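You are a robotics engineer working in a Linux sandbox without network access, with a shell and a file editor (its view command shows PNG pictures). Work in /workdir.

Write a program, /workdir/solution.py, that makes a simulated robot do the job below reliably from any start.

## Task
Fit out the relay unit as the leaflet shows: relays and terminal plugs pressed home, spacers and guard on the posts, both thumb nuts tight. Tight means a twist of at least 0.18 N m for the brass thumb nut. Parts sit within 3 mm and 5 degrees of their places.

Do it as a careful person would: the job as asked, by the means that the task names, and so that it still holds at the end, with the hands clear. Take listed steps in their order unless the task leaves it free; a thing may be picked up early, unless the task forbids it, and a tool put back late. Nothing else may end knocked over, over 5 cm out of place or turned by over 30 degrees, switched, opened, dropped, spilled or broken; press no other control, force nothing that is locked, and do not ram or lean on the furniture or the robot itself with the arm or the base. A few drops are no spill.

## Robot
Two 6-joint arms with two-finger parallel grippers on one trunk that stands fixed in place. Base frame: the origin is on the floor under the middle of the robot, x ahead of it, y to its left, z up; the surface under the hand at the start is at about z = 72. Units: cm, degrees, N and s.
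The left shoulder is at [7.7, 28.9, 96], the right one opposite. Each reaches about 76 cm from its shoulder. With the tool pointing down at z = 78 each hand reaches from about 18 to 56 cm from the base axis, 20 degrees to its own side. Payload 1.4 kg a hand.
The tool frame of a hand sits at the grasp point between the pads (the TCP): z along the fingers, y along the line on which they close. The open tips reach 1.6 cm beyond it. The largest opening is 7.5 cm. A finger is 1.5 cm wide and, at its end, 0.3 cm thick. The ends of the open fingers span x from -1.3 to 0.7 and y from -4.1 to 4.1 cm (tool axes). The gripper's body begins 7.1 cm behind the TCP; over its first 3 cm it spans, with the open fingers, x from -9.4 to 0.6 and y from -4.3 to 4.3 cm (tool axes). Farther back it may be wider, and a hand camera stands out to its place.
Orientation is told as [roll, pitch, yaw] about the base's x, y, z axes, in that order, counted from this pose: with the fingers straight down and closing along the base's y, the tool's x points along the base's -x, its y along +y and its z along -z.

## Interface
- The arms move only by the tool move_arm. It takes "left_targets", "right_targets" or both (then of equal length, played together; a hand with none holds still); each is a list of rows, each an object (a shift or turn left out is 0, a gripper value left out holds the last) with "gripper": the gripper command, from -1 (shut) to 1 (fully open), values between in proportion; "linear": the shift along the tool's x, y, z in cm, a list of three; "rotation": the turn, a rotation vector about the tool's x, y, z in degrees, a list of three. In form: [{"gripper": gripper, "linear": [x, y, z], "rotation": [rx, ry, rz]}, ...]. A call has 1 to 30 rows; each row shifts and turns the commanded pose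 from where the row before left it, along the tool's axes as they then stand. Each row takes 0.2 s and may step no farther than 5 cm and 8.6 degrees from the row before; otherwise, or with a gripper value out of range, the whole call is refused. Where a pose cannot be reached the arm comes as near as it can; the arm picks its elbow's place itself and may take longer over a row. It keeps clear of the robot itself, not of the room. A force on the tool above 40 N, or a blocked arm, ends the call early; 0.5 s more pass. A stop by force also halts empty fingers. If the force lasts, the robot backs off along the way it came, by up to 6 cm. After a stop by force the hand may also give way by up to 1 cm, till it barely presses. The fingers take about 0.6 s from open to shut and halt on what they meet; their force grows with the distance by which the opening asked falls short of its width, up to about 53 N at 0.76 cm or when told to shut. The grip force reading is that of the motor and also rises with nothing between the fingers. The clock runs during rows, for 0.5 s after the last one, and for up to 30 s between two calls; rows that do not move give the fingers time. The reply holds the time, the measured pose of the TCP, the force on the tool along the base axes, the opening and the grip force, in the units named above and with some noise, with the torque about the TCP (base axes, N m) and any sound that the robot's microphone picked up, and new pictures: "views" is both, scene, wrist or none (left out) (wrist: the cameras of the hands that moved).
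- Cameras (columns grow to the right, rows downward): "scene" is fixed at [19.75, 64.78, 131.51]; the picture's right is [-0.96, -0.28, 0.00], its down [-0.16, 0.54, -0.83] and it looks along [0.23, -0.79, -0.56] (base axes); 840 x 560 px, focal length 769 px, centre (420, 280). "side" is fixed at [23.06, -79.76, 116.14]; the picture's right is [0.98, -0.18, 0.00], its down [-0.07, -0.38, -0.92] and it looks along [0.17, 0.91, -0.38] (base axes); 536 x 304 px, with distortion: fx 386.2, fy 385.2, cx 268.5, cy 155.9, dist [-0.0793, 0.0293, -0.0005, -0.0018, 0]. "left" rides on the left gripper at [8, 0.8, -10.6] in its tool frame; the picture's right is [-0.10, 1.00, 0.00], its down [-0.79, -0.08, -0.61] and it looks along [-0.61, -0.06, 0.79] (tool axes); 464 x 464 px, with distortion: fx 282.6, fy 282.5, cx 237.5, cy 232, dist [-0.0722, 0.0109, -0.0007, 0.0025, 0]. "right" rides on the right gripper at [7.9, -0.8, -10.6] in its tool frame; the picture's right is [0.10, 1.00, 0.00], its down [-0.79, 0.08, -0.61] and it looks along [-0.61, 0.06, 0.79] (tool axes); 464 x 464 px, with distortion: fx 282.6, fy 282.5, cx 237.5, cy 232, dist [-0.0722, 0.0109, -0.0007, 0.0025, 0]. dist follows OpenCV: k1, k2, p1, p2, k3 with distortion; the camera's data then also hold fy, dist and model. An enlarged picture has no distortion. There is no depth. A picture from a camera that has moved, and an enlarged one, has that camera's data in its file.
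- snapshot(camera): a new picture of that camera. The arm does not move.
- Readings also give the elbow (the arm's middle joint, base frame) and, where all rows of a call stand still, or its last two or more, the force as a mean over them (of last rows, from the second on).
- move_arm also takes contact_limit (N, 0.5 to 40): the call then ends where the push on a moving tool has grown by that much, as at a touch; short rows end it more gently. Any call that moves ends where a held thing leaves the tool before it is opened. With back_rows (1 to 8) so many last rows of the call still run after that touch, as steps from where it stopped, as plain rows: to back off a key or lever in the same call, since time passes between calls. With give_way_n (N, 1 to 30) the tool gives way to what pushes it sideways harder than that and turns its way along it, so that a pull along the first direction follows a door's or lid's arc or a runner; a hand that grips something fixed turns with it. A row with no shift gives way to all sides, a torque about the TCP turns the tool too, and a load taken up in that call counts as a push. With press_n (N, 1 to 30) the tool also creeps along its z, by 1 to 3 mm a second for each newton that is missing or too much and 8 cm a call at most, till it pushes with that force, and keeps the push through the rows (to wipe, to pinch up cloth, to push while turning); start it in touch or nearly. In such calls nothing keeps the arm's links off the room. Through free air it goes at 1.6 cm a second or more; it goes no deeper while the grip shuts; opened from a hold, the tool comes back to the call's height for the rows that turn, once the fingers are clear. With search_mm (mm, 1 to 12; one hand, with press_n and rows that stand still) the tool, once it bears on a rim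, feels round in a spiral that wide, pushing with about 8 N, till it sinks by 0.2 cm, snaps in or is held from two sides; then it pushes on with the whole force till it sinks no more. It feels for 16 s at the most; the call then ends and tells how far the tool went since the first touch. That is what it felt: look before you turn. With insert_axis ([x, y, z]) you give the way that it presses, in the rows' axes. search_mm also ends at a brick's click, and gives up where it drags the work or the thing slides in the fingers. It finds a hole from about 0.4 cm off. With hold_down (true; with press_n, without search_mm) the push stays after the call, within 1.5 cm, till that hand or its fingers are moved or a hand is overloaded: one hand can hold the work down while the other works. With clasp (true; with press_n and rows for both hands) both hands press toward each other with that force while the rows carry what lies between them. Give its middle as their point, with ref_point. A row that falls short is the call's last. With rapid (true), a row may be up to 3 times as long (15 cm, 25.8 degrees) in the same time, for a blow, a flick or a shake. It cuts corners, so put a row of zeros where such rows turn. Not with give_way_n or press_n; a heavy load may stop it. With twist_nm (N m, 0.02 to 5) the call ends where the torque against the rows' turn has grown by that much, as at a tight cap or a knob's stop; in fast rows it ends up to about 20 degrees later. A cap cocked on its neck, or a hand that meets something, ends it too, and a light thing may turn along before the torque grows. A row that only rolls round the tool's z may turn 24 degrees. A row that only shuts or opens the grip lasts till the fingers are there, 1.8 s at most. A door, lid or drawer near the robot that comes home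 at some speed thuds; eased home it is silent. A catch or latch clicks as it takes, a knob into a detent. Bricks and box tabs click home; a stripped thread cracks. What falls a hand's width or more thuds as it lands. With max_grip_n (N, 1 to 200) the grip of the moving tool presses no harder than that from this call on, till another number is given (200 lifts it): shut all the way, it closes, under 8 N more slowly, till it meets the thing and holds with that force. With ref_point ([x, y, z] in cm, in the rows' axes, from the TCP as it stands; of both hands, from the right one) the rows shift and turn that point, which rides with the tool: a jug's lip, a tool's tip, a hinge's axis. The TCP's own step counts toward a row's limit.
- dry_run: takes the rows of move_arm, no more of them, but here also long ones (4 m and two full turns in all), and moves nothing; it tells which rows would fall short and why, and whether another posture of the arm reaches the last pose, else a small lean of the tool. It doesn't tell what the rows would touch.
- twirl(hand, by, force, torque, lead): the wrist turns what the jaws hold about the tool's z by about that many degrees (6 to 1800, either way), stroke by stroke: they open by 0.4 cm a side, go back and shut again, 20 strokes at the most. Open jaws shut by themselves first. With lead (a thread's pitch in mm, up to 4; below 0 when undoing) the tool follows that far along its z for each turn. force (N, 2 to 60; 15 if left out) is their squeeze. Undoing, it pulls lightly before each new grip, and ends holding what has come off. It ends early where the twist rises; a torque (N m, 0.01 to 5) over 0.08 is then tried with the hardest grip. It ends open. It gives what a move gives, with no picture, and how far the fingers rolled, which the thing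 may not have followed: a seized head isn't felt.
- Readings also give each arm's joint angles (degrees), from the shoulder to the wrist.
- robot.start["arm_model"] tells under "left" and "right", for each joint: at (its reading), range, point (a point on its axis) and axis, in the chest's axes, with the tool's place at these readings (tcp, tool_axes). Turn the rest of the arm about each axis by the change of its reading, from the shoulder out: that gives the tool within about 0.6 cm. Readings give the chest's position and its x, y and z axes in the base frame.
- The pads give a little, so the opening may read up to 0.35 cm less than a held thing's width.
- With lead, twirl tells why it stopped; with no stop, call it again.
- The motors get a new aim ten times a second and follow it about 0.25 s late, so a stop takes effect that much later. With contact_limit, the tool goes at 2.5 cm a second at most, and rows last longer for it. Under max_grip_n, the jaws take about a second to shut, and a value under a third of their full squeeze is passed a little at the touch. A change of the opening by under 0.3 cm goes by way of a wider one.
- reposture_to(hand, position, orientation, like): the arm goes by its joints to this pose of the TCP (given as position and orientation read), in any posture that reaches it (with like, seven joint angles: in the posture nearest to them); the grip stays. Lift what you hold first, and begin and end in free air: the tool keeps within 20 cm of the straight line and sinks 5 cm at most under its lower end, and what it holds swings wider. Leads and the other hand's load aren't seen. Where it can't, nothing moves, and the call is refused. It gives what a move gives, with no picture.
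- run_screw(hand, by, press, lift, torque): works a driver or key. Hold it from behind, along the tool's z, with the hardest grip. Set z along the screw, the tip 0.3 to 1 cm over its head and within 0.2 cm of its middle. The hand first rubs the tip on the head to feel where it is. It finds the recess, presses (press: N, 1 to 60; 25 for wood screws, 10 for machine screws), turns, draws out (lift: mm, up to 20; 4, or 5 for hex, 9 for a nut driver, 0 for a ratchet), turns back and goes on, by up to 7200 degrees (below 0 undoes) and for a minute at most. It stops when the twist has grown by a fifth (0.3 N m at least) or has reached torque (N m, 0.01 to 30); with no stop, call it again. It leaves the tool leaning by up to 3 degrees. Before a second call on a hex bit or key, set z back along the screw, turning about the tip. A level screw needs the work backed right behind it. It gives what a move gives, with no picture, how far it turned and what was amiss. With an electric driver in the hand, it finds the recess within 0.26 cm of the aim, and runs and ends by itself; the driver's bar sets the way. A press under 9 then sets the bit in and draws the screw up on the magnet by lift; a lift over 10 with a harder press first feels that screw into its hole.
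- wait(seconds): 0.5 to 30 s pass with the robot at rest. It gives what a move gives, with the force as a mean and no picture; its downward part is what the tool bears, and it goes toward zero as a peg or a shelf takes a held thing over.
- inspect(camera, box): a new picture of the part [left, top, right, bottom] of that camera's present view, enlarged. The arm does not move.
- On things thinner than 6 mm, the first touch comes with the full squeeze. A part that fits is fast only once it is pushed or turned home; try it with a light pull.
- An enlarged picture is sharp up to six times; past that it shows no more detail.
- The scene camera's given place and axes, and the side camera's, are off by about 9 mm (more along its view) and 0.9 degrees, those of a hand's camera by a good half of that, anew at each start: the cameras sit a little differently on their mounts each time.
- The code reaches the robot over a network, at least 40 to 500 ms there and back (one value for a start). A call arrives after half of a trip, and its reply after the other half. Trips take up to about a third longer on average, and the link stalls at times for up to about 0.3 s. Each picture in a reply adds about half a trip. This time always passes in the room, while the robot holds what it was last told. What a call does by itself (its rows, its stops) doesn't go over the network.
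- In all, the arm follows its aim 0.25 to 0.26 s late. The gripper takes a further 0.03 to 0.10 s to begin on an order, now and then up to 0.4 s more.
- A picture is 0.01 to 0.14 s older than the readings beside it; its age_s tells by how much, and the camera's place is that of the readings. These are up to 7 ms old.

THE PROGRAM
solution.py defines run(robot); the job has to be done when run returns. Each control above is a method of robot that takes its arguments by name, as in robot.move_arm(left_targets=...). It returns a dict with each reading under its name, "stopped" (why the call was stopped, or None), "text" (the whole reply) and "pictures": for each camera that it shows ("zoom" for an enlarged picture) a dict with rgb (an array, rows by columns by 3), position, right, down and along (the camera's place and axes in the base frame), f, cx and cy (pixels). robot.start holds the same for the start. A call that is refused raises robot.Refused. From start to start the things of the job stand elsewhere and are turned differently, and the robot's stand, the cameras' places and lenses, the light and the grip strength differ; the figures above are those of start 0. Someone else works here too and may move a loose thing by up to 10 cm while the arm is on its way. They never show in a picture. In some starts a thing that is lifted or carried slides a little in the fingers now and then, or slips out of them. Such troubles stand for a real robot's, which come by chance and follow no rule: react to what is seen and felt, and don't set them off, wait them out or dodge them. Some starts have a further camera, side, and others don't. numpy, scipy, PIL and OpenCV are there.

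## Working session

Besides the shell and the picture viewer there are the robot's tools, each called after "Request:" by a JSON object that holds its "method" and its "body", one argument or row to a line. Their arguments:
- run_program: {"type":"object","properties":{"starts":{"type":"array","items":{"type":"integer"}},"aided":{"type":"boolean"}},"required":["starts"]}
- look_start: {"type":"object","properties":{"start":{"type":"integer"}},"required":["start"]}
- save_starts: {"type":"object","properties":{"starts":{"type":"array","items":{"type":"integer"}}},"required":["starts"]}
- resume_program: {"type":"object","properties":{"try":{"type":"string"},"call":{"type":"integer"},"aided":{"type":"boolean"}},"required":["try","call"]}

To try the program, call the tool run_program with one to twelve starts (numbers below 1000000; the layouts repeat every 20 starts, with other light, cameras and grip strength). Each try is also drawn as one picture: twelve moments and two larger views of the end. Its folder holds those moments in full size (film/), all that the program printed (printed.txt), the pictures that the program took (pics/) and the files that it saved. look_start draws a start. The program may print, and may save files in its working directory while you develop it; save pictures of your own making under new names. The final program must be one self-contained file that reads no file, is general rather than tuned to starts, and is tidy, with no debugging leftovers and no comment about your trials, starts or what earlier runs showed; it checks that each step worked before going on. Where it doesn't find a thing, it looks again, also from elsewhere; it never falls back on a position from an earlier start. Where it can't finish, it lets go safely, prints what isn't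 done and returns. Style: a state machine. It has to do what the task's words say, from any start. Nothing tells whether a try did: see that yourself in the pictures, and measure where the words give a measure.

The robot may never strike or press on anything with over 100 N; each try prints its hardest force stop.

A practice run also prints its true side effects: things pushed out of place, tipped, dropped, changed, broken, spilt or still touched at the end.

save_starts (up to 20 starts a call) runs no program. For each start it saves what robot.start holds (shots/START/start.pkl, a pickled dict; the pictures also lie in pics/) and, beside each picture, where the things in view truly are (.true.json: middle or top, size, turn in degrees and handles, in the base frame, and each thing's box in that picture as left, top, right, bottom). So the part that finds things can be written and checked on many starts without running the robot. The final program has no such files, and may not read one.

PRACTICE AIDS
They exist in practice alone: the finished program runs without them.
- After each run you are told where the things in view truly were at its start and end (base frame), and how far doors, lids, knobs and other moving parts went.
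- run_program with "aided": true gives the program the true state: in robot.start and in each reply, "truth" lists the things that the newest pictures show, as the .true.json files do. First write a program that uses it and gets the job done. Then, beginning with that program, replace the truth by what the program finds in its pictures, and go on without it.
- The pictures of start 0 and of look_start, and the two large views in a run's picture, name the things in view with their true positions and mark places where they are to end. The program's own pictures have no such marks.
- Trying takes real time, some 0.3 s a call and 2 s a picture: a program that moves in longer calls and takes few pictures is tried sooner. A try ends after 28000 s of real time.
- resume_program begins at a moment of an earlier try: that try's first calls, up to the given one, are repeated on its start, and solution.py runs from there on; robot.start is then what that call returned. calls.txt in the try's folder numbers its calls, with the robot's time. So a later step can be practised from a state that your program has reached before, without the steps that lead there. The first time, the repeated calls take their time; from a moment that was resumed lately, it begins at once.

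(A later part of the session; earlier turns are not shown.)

```bash
cd /workdir && sed -n 620,1180p solution.py
```

```text
    """Lets many poses round a prior slide onto the nearest edges. Returns the best two, with their merits."""
    outline = Outline(shape, views, prior)
    if not outline.views:
        return []
    J = outline.misses(prior)[1] @ twists
    reach = int(np.clip(3 * np.percentile(norm(J), 80), 8, 60))
    strength = edge_strength(next(outline.edges(reach))).astype(np.float32)
    products, rows = (J[:, :, None] * J[:, None]).reshape(-1, 36), np.arange(len(J))
    z = np.random.default_rng(0).normal(size=(160, 6)) * np.linspace(0, 2, 160)[:, None]
    for blur in (5, 4, 3, 2, 1.5, 1.2, 1, 1):
        steps = np.arange(-3 * blur, 3 * blur + 0.1, 0.5)[None]
        near, pull = (cv2.filter2D(strength, -1, np.exp(-0.5 * (steps / blur) ** 2) * factor, borderType=cv2.BORDER_CONSTANT)
                      for factor in (1, steps))
        cells = rows, np.clip(2 * (z @ J.T + reach) + 0.5, 0, 4 * reach).astype(int)
        hit = np.minimum(near[cells], 1)
        weight = outline.weight * hit / blur ** 2
        step = (weight * pull[cells] / (near[cells] + 1e-3)) @ J - z
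        z = z + np.linalg.solve((weight @ products).reshape(-1, 6, 6) + np.eye(6), step[..., None])[..., 0]
    merits, found = hit @ outline.share / outline.share.sum() - 0.004 * (z * z).sum(1), []
    for _ in range(2):
        best = merits.argmax()
        found.append((merits[best], prior @ twist(twists @ z[best])))
        merits[((z - z[best]) @ J.T).std(1) < 1.5] = -1
    return found


def refit(shape, views, prior, twists, rounds=6, tries=80):
    """The best fit near a prior pose, after a search by edges and that many rounds of a search by colour."""
    found = [(merit, variant, T) for variant in shape.variants for merit, T in edge_search(variant, views, prior, twists)]
    found = sorted(found, key=lambda entry: -entry[0])[:3]
    fits = [Fit(variant, views, T, prior, twists, (4, 3, 2.5)) for _, variant, T in found]
    shape = found[0][1] if found else shape
    start = anneal(shape, views, [prior], [twists], rounds, tries, 400)[0][0] if rounds else prior
    fits.append(Fit(shape, views, start, prior, twists))
    scale = max(max(fit.covered for fit in fits), 1e-9)
    return max(fits, key=lambda fit: fit.support + 0.5 * fit.explained / scale - 0.004 * fit.surprise ** 2)


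# ---------------------------------------------------------------- kinematics

class Kinematics:
    """Closed-form kinematics in the joints azimuth, shoulder, elbow, wrist pitch, wrist yaw and roll."""

    MASSES = (1.5, 1.0, 0.45, 0.4, 0.7)

    def __init__(self, start, side):
        model = start['arm_model'][side]
        real = [0, 1, 3, 4, 5, 6]
        chest = np.array(start['chest position'])
        points, axes = np.array(model['point'])[real] + chest, unit(np.array(model['axis'])[real])
        tool = pose(Rotation.from_matrix(np.array(model['tool_axes']).T).as_matrix(), model['tcp'] + chest)
        wrist = points[5] + axes[5] * ((points[4] - points[5]) @ axes[5])
        self.base = np.r_[points[0, :2], points[1, 2]]
        self.offset = norm(points[1] - self.base)
        self.links = norm(np.diff([points[1], points[2], points[3], wrist], axis=0))
        self.wrist = apply(inverse(tool), wrist)
        signs = np.array([axes[0, 2], -1, 1, 1, 1, 1])
        limits = (np.array(model['range'])[real] - np.array(model['at'])[real, None]) * signs[:, None]
        limits = np.sort(limits, axis=1) + self.joints(tool)[:, None]
        limits[2, 0] = 0
        limits[4:] = np.outer(np.ptp(limits[4:], axis=1) / 2, (-1, 1))
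        self.low, self.high = limits.T

    def joints(self, T):
        """Joint angles for tool poses; the elbow angle is negative where a pose is too far."""
        upper, fore, hand = self.links
        R = T[..., :3, :3]
        wrist = T[..., :3, 3] + R @ self.wrist - self.base
        azimuth = np.arctan2(wrist[..., 1], wrist[..., 0])
        c, s = np.cos(azimuth)[..., None], np.sin(azimuth)[..., None]
        out, across, up = c * R[..., 0, :] + s * R[..., 1, :], c * R[..., 1, :] - s * R[..., 0, :], R[..., 2, :]
        pitch = np.arctan2(out[..., 2], -up[..., 2])
        ahead = np.cos(pitch)[..., None] * out + np.sin(pitch)[..., None] * up
        r = norm(wrist[..., :2]) - self.offset - hand * np.sin(pitch)
        h = wrist[..., 2] + hand * np.cos(pitch)
        cosine = (r * r + h * h - upper ** 2 - fore ** 2) / (2 * upper * fore)
        elbow = np.where(cosine < 1, np.arccos(np.clip(cosine, -1, 1)), 1 - cosine)
        shoulder = np.arctan2(h, r) + np.arctan2(fore * np.sin(elbow), upper + fore * np.cos(elbow))
        return np.stack([azimuth, shoulder, elbow, shoulder - elbow - pitch, np.arcsin(np.clip(across[..., 2], -1, 1)),
                         np.arctan2(ahead[..., 1], -ahead[..., 0])], -1) / RAD

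    def chain(self, q):
        """The tool pose, and a point and the axis of each joint."""
        azimuth, shoulder, elbow, wrist, yaw, roll = np.moveaxis(np.asarray(q) * RAD, -1, 0)[..., None]
        out, across = np.cos(azimuth) * EX + np.sin(azimuth) * EY, np.cos(azimuth) * EY - np.sin(azimuth) * EX
        pitch = shoulder - elbow - wrist
        along, ahead = np.sin(pitch) * out - np.cos(pitch) * EZ, np.cos(pitch) * out + np.sin(pitch) * EZ
        p1 = self.base + self.offset * out
        p2 = p1 + self.links[0] * (np.cos(shoulder) * out + np.sin(shoulder) * EZ)
        p3 = p2 + self.links[1] * (np.cos(shoulder - elbow) * out + np.sin(shoulder - elbow) * EZ)
        p4 = p3 + self.links[2] * along
        z, side = np.cos(yaw) * along + np.sin(yaw) * across, np.cos(yaw) * across - np.sin(yaw) * along
        R = np.stack([np.sin(roll) * side - np.cos(roll) * ahead, np.cos(roll) * side + np.sin(roll) * ahead, z], -1)
        points = np.stack([self.base + 0 * out, p1, p2, p3, p4, p4], -2)
        axes = np.stack([EZ + 0 * out, -across, across, across, ahead, z], -2)
        return pose(R, p4 - R @ self.wrist), points, axes

    def tool(self, q):
        return self.chain(q)[0]

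    def torques(self, q, point, force):
        """Torque on each joint (N m) of a force, in base axes, at a point in the tool frame."""
        T, points, axes = self.chain(q)
        return np.cross(axes, apply(T, point) - points) @ force / 100

    def load(self, q):
        """Torque of the arm's own weight on each joint (N m)."""
        T, points, axes = self.chain(q)
        hand = T[..., :3, 3] + T[..., :3, :3] @ (-3, 0, -9)
        ends = np.concatenate([points[..., 1:, :], hand[..., None, :]], -2)
        centres = (ends[..., :-1, :] + ends[..., 1:, :]) / 2
        centres[..., -1, :] = hand
        borne = np.triu(np.ones((6, 6)))[:, 1:] * self.MASSES
        lever = borne @ centres - borne.sum(1)[:, None] * points
        return (np.cross(lever, -0.0981 * EZ) * axes).sum(-1)

    def room(self, q):
        """How far the nearest joint is from its limit."""
        return np.minimum(q - self.low, self.high - q).min(-1)


class Calibration:
    """Where the tool and its camera truly are in the work frame, learnt from sightings of the unit.

    The parameters are joint offsets, the joints' sag under load, the pose of the arm's base and that of the hand.
    """

    ORIGIN = np.array([48.0, -3.0, 73.96])
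    USUAL = np.ravel([(-0.1, 0.7, 0, 0, 0.4, 0.2), (0, 0.066, 0.196, 0.5, 0, 0),
                      (0, 0, -0.68, -0.26, -0.97, 0), (0, 0, -0.3, -0.45, 0, 0)])
    SIGMA = np.ravel([(0.4, 0.25, 0.3, 2, 2, 2.5), (0.01, 0.02, 0.04, 0.25, 0.5, 0.01),
                      (4, 4, 0.3, 0.3, 0.25, 0.5), (0.4, 0.4, 0.7, 0.5, 0.5, 0.5)])

    def __init__(self, kinematics, mount):
        self.kinematics, self.mount = kinematics, mount
        self.sigma = self.SIGMA.copy()
        self.x, self.covariance = self.USUAL, np.diag(self.sigma ** 2)
        self.sightings = []

    def frame(self, x):
        base = self.kinematics.base
        return pose(p=base - self.ORIGIN) @ twist(x[12:18]) @ pose(p=-base)

    def in_base(self, points):
        return apply(inverse(self.frame(self.x)), points)

    def bend(self, q, x):
        return x[:6] + x[6:12] * self.kinematics.load(q)

    def hand(self, x):
        return self.mount @ twist(x[18:]) @ inverse(self.mount)

    def tool(self, q, x=None):
        x = self.x if x is None else x
        return self.frame(x) @ self.kinematics.tool(q + self.bend(q, x)) @ self.hand(x)

    def camera(self, q, x=None):
        return self.tool(q, x) @ self.mount

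    def joints(self, T):
        """The joint readings at which the tool is at T."""
        q = self.kinematics.joints(inverse(self.frame(self.x)) @ T @ inverse(self.hand(self.x)))
        return q - self.bend(q - self.bend(q, self.x), self.x)

    def slopes(self, q):
        """How the unit seems to shift and turn with each parameter."""
        camera = self.camera(q)
        return np.stack([untwist(camera @ inverse(self.camera(q, self.x + step))) / 1e-3
                         for step in np.eye(24) * 1e-3], -1)

    def slack(self, q):
        """Covariance of what the parameters cannot explain."""
        twists = spread(np.eye(4), self.tool(q)[:3, 3], np.eye(3), [0.07] * 3, [0.15] * 3)
        return twists @ twists.T

    def doubt(self, q):
        """Twists by which the unit may seem to be off in a picture taken at q."""
        J = self.slopes(q)
        return np.linalg.cholesky(J @ self.covariance @ J.T + self.slack(q))

    def add(self, q, camera, information):
        noise = np.linalg.inv(3 * information + 1e-3 * np.eye(6)) + self.slack(q)
        self.sightings.append((q, camera, np.linalg.inv(np.linalg.cholesky(noise))))
        self.solve()

    def solve(self):
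        q, cameras, whiten = map(np.array, zip(*self.sightings))
        for k in range(3):
            miss = (whiten @ untwist(self.camera(q) @ inverse(cameras))[..., None])[..., 0]
            trust = 1 / (1 + (miss ** 2).sum(1) / 20) if k else np.ones(len(q))
            J = whiten @ self.slopes(q)
            self.covariance = np.linalg.inv(np.einsum('n,nij,nik', trust, J, J) + np.diag(self.sigma ** -2))
            pull = np.einsum('n,nij,ni', trust, J, miss) + (self.USUAL - self.x) / self.sigma ** 2
            self.x = self.x + self.covariance @ pull

    def fix_mount(self, mount):
        self.mount, self.sigma[18:] = mount, (0.07, 0.08, 0.12, 0.15, 0.1, 0.2)
        self.solve()


# ---------------------------------------------------------------------- arms

class Setback(Exception):
    """A step did not work out; the job goes on from a fresh look at the part, or from a survey of the table."""

    def __init__(self, what, survey=False):
        super().__init__(what)
        self.survey = survey


class Arm:
    """One arm with its gripper and camera. Poses are true poses in the work frame."""

    FRICTION = np.array([0.12, 0.3, 0.08, 0.08, 0.15, 0.12])
    SOFTNESS = np.array([0.716, 0.716, 0.716, 5.73, 5.73, 5.73])
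    OPEN = 7.5

    def __init__(self, robot, side):
        self.robot, self.side, self.sign = robot, side, 1 if side == 'left' else -1
        self.kinematics = Kinematics(robot.start, side)
        self.note(robot.start)
        self.goal, self.lead = self.q, np.zeros(6)
        picture = robot.start['pictures'][side]
        axes = Rotation.from_matrix(np.array([picture['right'], picture['down'], picture['along']]).T)
        mount = inverse(self.kinematics.tool(self.q)) @ pose(axes.as_matrix(), picture['position'])
        self.calibration = Calibration(self.kinematics, mount)
        self.lens = View(picture, np.eye(4), None)
        self.grey = np.median(log_colour(picture['rgb'][400:460, 150:310]), axis=(0, 1))

    def note(self, reply):
        self.reply = reply
        R = Rotation.from_euler('xyz', reply[self.side + '_orientation'], degrees=True).as_matrix()
        self.q = self.kinematics.joints(pose(R @ POINTING_DOWN, reply[self.side + '_position']))
        self.width, self.force, self.torque = (reply[self.side + name] for name in ('_gripper_width', '_ft_force', '_torque'))

    @property
    def tool(self):
        return self.calibration.tool(self.q)

    def outward(self, points):
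        """The level way from the shoulder to these points."""
        return (self.calibration.in_base(points) - self.kinematics.base)[..., :2]

    def bearing(self, point):
        x, y = self.outward(point)
        return np.arctan2(y, x) / RAD

    def reach(self, T, bend=12):
        """Degrees to spare on the joint that is nearest to its limit at these poses; the elbow is to keep some bend."""
        return self.kinematics.room(self.calibration.joints(T) - (0, 0, bend, 0, 0, 0))

    def send(self, rows, **options):
        self.heard = ''
        for first in range(0, len(rows), 30):
            self.note(self.robot.move_arm(**{self.side + '_targets': rows[first:first + 30]}, **options))
            self.heard += ' '.join(line for line in self.reply['text'].splitlines() if line.startswith('heard'))
            if self.reply['stopped'] or 'out of reach' in self.reply['text']:
                self.goal, self.lead = self.q, np.zeros(6)
                return False
        return True

    def follow(self, path, opening=None, trust=0.5, **options):
        """Goes through joint readings, a row each, aiming ahead of every joint by its friction.

        That share of the miss which is trusted to last is made up for in the next move.
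        """
        aim, rows = self.kinematics.tool(self.goal + self.lead), []
        for q in np.r_[self.joint_way(self.goal, path[0], 4, 8)[:-1], path]:
            step, self.goal = q - self.goal, q
            self.lead = self.lead + np.minimum(1, abs(step) / 0.15) * (np.sign(step) * self.FRICTION - self.lead)
            move = untwist(inverse(aim) @ self.kinematics.tool(q + self.lead))
            aim = aim @ twist(move)
            rows.append({'linear': move[:3].tolist(), 'rotation': move[3:].tolist()})
        if opening is not None:
            rows[0]['gripper'] = self.grip_command(opening)
        arrived = self.send(rows, **options)
        self.goal = self.goal + trust * (self.q - self.goal)
        return arrived

    def joint_way(self, start, end, pace=2.6, swing=7.0):
        """Joint readings, a row apart, straight through joint space."""
        poses = self.kinematics.tool(np.linspace(start, end, 21))
        distance, angle = gap(poses[:-1], poses[1:])
        count = int(20 * max(distance.max() / pace, angle.max() / swing)) + 1
        return np.linspace(start, end, count + 1)[1:]

    def move(self, T, pace=1.0, **options):
        """Goes straight to a pose, easing into it."""
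        start = self.calibration.tool(self.goal)
        distance, angle = gap(start, T)
        count = int(max(distance / pace, angle / 5)) + 3
        share = np.interp(np.arange(1, count + 1), (0, count - 2, count - 1, count), (0, count - 2, count - 1.45, count - 1.25))
        path = start @ twist(np.outer(share / share[-1], untwist(inverse(start) @ T)))
        return self.follow(self.calibration.joints(path), **options)

    def press(self, T, point, forces):
        """Aims each joint so far beyond a pose that the tool, held there, pushes at a point with these forces in turn."""
        q, kinematics = self.calibration.joints(T), self.kinematics
        aims = [np.clip(q + self.SOFTNESS * kinematics.torques(q, point, force), kinematics.low + 0.7, kinematics.high - 0.7)
                for force in forces]
        return self.follow(np.concatenate([self.joint_way(a, b, 0.4) for a, b in zip([self.goal] + aims, aims)]), trust=0)

    def relax(self):
        """Takes the aim back to where the hand is, so that it presses on nothing."""
        self.follow(self.joint_way(self.goal, self.q, 0.7), trust=0)

    def grip_command(self, opening):
        return float(np.clip(2 * opening / self.OPEN - 1, -1, 1))

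    def grip(self, opening, **options):
        self.send([{'gripper': self.grip_command(opening)}], **options)

    def look(self, point=None, radius=None):
        """A picture of the camera's whole view, or of the ball with this radius round a point."""
        camera, size = self.calibration.camera(self.q), self.lens.size
        box = [0, 0, *size]
        if point is not None:
            X = apply(inverse(camera), point)
            half = int(np.clip(self.lens.f * radius * norm(X) / max(X[2], 1) ** 2, size.min() / 12, size.min() / 2))
            u = self.lens.project(X) - self.lens.c
            u = self.lens.c + u / (1 + 0.065 * (u @ u) / self.lens.f ** 2)
            u = np.clip(u, half, size - half).astype(int)
            box = [*(u - half), *(u + half)]
        picture = self.robot.inspect(camera=self.side, box=[int(edge) for edge in box])['pictures']['zoom']
        view = View(picture, camera, self.grey)
        view.obstruct(finger_shape(self.width), self.tool)
        return view

    def find_mount(self, views):
        """Measures the camera's place on the hand from the outline of the open fingers."""
        mean = np.minimum([view.rgb for view in views], 2 * np.exp(self.grey)).mean(0).astype(np.uint8)
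        view = View({'rgb': mean, 'f': views[0].f, 'cx': views[0].c[0] + 0.5, 'cy': views[0].c[1] + 0.5},
                    self.calibration.mount, self.grey)
        fingers = finger_shape(self.width)
        fingers.solids = []
        twists = spread(np.eye(4), view.T[:3, 3], view.T[:3, :3], (0.4, 0.4, 0.8), [0.5] * 3)
        starts = twist(np.random.default_rng(0).normal(size=(24, 6)) @ twists.T)
        fit = max((Fit(fingers, [view], start, np.eye(4), twists, (20, 12, 7, 4, 3)) for start in starts),
                  key=lambda fit: fit.support)
        if fit.support > 0.7:
            self.calibration.fix_mount(inverse(fit.T) @ view.T)
        return fit.support > 0.7


# ---------------------------------------------------------------- free space

def hand_balls():
    """Balls that fill the hand, as centres in the tool frame, radii, and the side each moves to as it opens."""
    levels = np.array([1.55, 1.15, 0.7, 0.2, -0.4, -1.1, -2.0, -3.0, -4.1, -5.2, -6.5])
    backs = np.interp(-levels, (-1.6, 3.5, 4.6, 5.2), (-0.55, -5.3, -7.0, -9.5))
    outers = np.interp(-levels, (-1.6, 1.1, 4.5, 5.3), (0.27, 0.76, 2.15, 2.4))
    balls = []
    for z, back, outer in zip(levels, backs, outers):
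        spacing = np.interp(-z, (-1.6, 1.0, 5.0), (0.4, 0.6, 1.3))
        for x in np.linspace(back, 0.58, int((0.58 - back) / spacing) + 2):
            for y in np.linspace(0, outer, int(outer / spacing + 1.4)) if z < 0.5 else (outer - 0.05,):
                balls += [(x, side * y, z, np.interp(-z, (-1.0, 2.0, 5.0), (0.03, 0.15, 0.45)), side) for side in (-1, 1)]
    balls += [(x, y, -7.3, 1.0, 0) for x in np.linspace(-9, 0, 6) for y in np.linspace(-4, 4, 6)]
    balls += [(x, y, -12.4, 1.6 if x > 7 else 0.8, 0) for x in (2, 4, 6, 8.2) for y in (-1.2, 1.2)]
    balls += [(x, y, z, 1.0, 0) for x, y, _ in circle(-4.4, 0, 0, 3, 8) for z in (-11, -15)]
    balls = np.array(balls)
    return balls[:, :3], balls[:, 3], balls[:, 4]


HAND_CENTRES, HAND_RADII, HAND_SIDES = hand_balls()


def hand_points(opening):
    return HAND_CENTRES + np.outer(HAND_SIDES, EY) * opening / 2


def box_corners(x0, x1, y0, y1, z0, z1):
    return np.r_[rectangle(x0, x1, y0, y1, z0), rectangle(x0, x1, y0, y1, z1)]


class Space:
    """Distances to whatever stands on the table, and to the leaflet."""

    CELL = 0.15
    LOW = np.array([-27.0, -39.0, TABLE_Z])
    SIZE = np.array([320, 480, 84])

    def __init__(self, solids, leaflet):
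        self.from_work = inverse(leaflet)
        levels = np.zeros(self.SIZE[:2], np.uint8)
        for corners in sorted(solids, key=lambda corners: corners[:, 2].max()):
            cells = (corners - self.LOW) / self.CELL
            outline = cv2.convexHull(np.round(cells[:, 1::-1] * 16).astype(np.int32))
            cv2.fillConvexPoly(levels, outline, round(max(cells[:, 2].max(), 0)), shift=4)
        self.heights = levels * self.CELL + TABLE_Z
        self.squares = np.full(np.roll(self.SIZE, 1), 255, np.uint8)
        done = 0
        for top in np.unique(levels):
            flat = cv2.distanceTransform((levels < top).astype(np.uint8), cv2.DIST_L2, 5)
            flat = np.minimum(np.maximum(flat - 0.3, 0) ** 2, 255).astype(np.uint8)
            for z in range(done, min(int(top) + 16, self.SIZE[2])):
                cv2.min(self.squares[z], cv2.add(flat, max(z - int(top), 0) ** 2), self.squares[z])
            done = int(top) + 1

    def cells(self, points):
        return np.moveaxis(np.clip((points - self.LOW) / self.CELL + 0.5, 0, self.SIZE - 1).astype(int), -1, 0)

    def ground(self, points):
        x, y, _ = self.cells(points)
        return self.heights[x, y]

    def floor_room(self, points):
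        """The level distance to the nearest thing that stands higher than the board."""
        x, y, _ = self.cells(points)
        return cv2.distanceTransform((self.heights < BOARD_Z + 0.25).astype(np.uint8), cv2.DIST_L2, 5)[x, y] * self.CELL

    def from_leaflet(self, points):
        x, y, z = np.moveaxis(apply(self.from_work, points), -1, 0)
        run, _, rise = unit(LEAFLET_TOP)
        return np.maximum(np.maximum(run * z - rise * x, abs(y) - LEAFLET_WIDTH / 2), z - LEAFLET_TOP[2]) - 0.4

    def distance(self, points):
        """The distance to the nearest thing; inside one, the depth under its top, as a negative number."""
        x, y, z = self.cells(points)
        squares = self.squares[z, x, y]
        outside = np.where(squares == 255, 9, np.sqrt(squares.astype(np.float32)) * self.CELL)
        return np.minimum(np.where(squares == 0, np.minimum(points[..., 2] - self.heights[x, y], 0), outside),
                          self.from_leaflet(points))

    def clearance(self, arm, tools, opening, every=1):
        """The least gap between the hand and anything else, for each tool pose."""
        balls = hand_points(opening)[::every]
        read, joints, axes = arm.kinematics.chain(arm.calibration.joints(tools))
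        x, y, z = np.moveaxis(apply(read, balls), -1, 0)
        trunk = np.maximum(x - np.interp(z, (88, 92), (17.2, 15.9)), abs(y) - 42)
        motor = apply(arm.calibration.frame(arm.calibration.x), joints[..., 4, :] + 7 * axes[..., 4, :])
        return np.minimum((np.minimum(self.distance(apply(tools, balls)), trunk) - HAND_RADII[::every]).min(-1),
                          self.from_leaflet(motor) - 3.5)


# ------------------------------------------------------------ kinds of parts

PINCH = np.array([-0.2, 0.0, 0.9])


class Kind:
    """A kind of part: its looks, its seats on the unit, the ways to hold it and the ways it can lie.

    A part is let down onto its seat; it first meets the unit when it is still `entry` above it,
    and without being turned it comes to rest `stop` above it.
    """

    def __init__(self, name, shape, colour, seats, entry, axes, heights, rests, symmetries=(np.eye(3),)):
        self.name, self.shape, self.colour, self.entry = name, shape, colour, entry
        self.seats = [shift(*seat) for seat in seats]
        self.snaps, self.round = entry < 1, len(symmetries) > 2
        self.snug = self.snaps or name == 'spacer'
        self.stop = THREAD if name == 'nut' else 0.0
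        self.symmetries = self.turned(np.array(symmetries))
        self.axes = np.concatenate(np.array(axes) @ self.symmetries[:, :3, :3])
        self.hull = shape.corners[ConvexHull(shape.corners).vertices]
        self.rests = pose(np.array(rests))
        self.rests[:, :2, 3] = -(self.rests[:, :2, :3] @ shape.centre)
        self.rests[:, 2, 3] = -apply(self.rests, self.hull)[..., 2].min(1)
        self.grasps, self.widths, self.grasp_costs = self.list_grasps(axes, heights)

    def turned(self, R):
        """Turns of the part about its centre, in its own frame."""
        return pose(R, self.shape.centre - R @ self.shape.centre)

    def lying(self, step):
        """The ways to lie on level ground at the origin, at yaws that many degrees apart."""
        return np.concatenate([turn(EZ, yaw) @ self.rests for yaw in range(0, 360, step)])

    def gap(self, A, B):
        """Distance and angle between two poses of the part, but for what symmetry makes the same."""
        centre = self.shape.centre
        if self.round:
            angle = angle_between(A[:3, 2], (B @ self.symmetries)[:, :3, 2]).min()
        else:
            angle = gap(A, B @ self.symmetries)[1].min()
        return norm(apply(A, centre) - apply(B, centre)), angle

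    def list_grasps(self, axes, heights):
        """Tool poses in the part's frame that close along one of the axes, from all directions round it."""
        grasps, widths, costs = [], [], []
        for axis in axes:
            along = rotation(np.outer(np.arange(0, 360, 10), axis)) @ (EX if abs(axis[2]) > 0.5 else EZ)
            R = np.stack([np.cross(axis, along), axis + 0 * along, along], -1)
            for rank, height in enumerate(heights[:1] if abs(axis[2]) > 0.5 else heights):
                centre = self.shape.centre if abs(axis[2]) > 0.5 else EZ * height
                for back in (0, 0.3, 0.6):
                    grasps.append(pose(R, centre - R @ (PINCH + EZ * back)))
                    widths += [np.ptp(self.hull @ axis)] * len(R)
                    costs += [0.15 * rank ** 2 + 2 * back ** 2] * len(R)
        return np.concatenate(grasps), np.array(widths), np.array(costs)


class Part:
    """One part: where it was last seen, and its seat in the unit's frame once it is fitted."""

    def __init__(self, kind, T):
        self.kind, self.T, self.seat = kind, T, None
        self.rough, self.fast, self.troubles, self.blocked = True, False, 0, []

    @property
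    def centre(self):
        return apply(self.T, self.kind.shape.centre)

    @property
    def corners(self):
        return apply(self.T, self.kind.hull)

    def outline(self, margin):
        return self.corners + margin * unit(self.corners - self.centre)


def list_kinds():
    """The kinds in the order in which the leaflet fits them."""
    over = rotation(EX * 180)
    faces = [np.eye(3), rotation(EY * 90), over, rotation(EY * -90), rotation(EX * 90), rotation(EX * -90)]
    flat, radial = [EX, -EX, EY, -EY], list(rotation(np.outer(np.arange(0, 360, 30), EZ)) @ EY)
    any_yaw = rotation(np.outer(np.arange(0, 360, 15), EZ))

    def on_posts(z):
        return [(POST_X, y, z) for y in POST_YS], POST_Z - z

    sockets = [(SOCKET_X, y, SOCKET_Z) for y in SOCKET_YS]
    kinds = [Kind('relay', relay_shape(), 'yellow', sockets, 0.7, flat, (2.5, 2.0, 1.3, 0.6), faces)]
    kinds += [Kind(colour + ' plug', plug_shape(colour), colour, [(HEADER_X, y, 0)], HEADER_Z, flat + [EZ, -EZ],
                   (1.2, 0.7), faces) for colour, (y, _) in HEADERS.items()]
    return kinds + [
        Kind('spacer', spacer_shape(), 'pale', *on_posts(0), radial, (3.9, 1.0), faces[:2], np.r_[any_yaw, any_yaw @ over]),
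        Kind('guard', guard_shape(), 'metal', [(POST_X, 0, SPACER_HEIGHT)], POST_Z - SPACER_HEIGHT, flat[:2], (-0.1,),
             faces[:1], any_yaw[::12]),
        Kind('nut', nut_shape(), 'brass', *on_posts(SPACER_HEIGHT + GUARD_THICKNESS), radial, (0.95,), faces[:3], any_yaw)]


# ----------------------------------------------------------------- the bench

class Bench:
    """The arms and what is known of the things on the table."""

    POSTS = [circle(POST_X, y, POST_Z, 0.25, 8) for y in POST_YS]
    PEGS = [box_corners(0.7, 1.3, y - 0.3, y + 0.3, BOARD_Z, 1.5) for y in (11.45, 16.45)]
    GUARD_RESTS = [box_corners(-14.8, -7.8, y - 0.45, y + 0.45, BOARD_Z, 0.15) for y in (-13.5, -20.5)]

    def __init__(self, robot):
        self.robot = robot
        self.arms = [Arm(robot, 'right'), Arm(robot, 'left')]
        self.kinds = list_kinds()
        self.fixture, self.unit, self.panel = unit_shape(board=True), unit_shape(), leaflet_shape()
        self.place, self.leaflet = np.eye(4), shift(7, -3, TABLE_Z)
        self.parts = []
        self.active, self.ready = None, False

    def space(self, without=None):
        solids = [box_corners(*BOARD, TABLE_Z, BOARD_Z)] + self.PEGS + self.GUARD_RESTS
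        solids += [apply(self.place, corners) for corners in [corners for corners, _ in self.unit.solids] + self.POSTS]
        return Space(solids + [part.outline(0.5 * part.rough) for part in self.parts if part is not without], self.leaflet)

    def obstruct(self, view, without=None, unit_too=True):
        """Marks in a picture what the known things hide."""
        view.obstruct(self.panel, self.leaflet)
        if unit_too:
            view.obstruct(self.unit, self.place)
```

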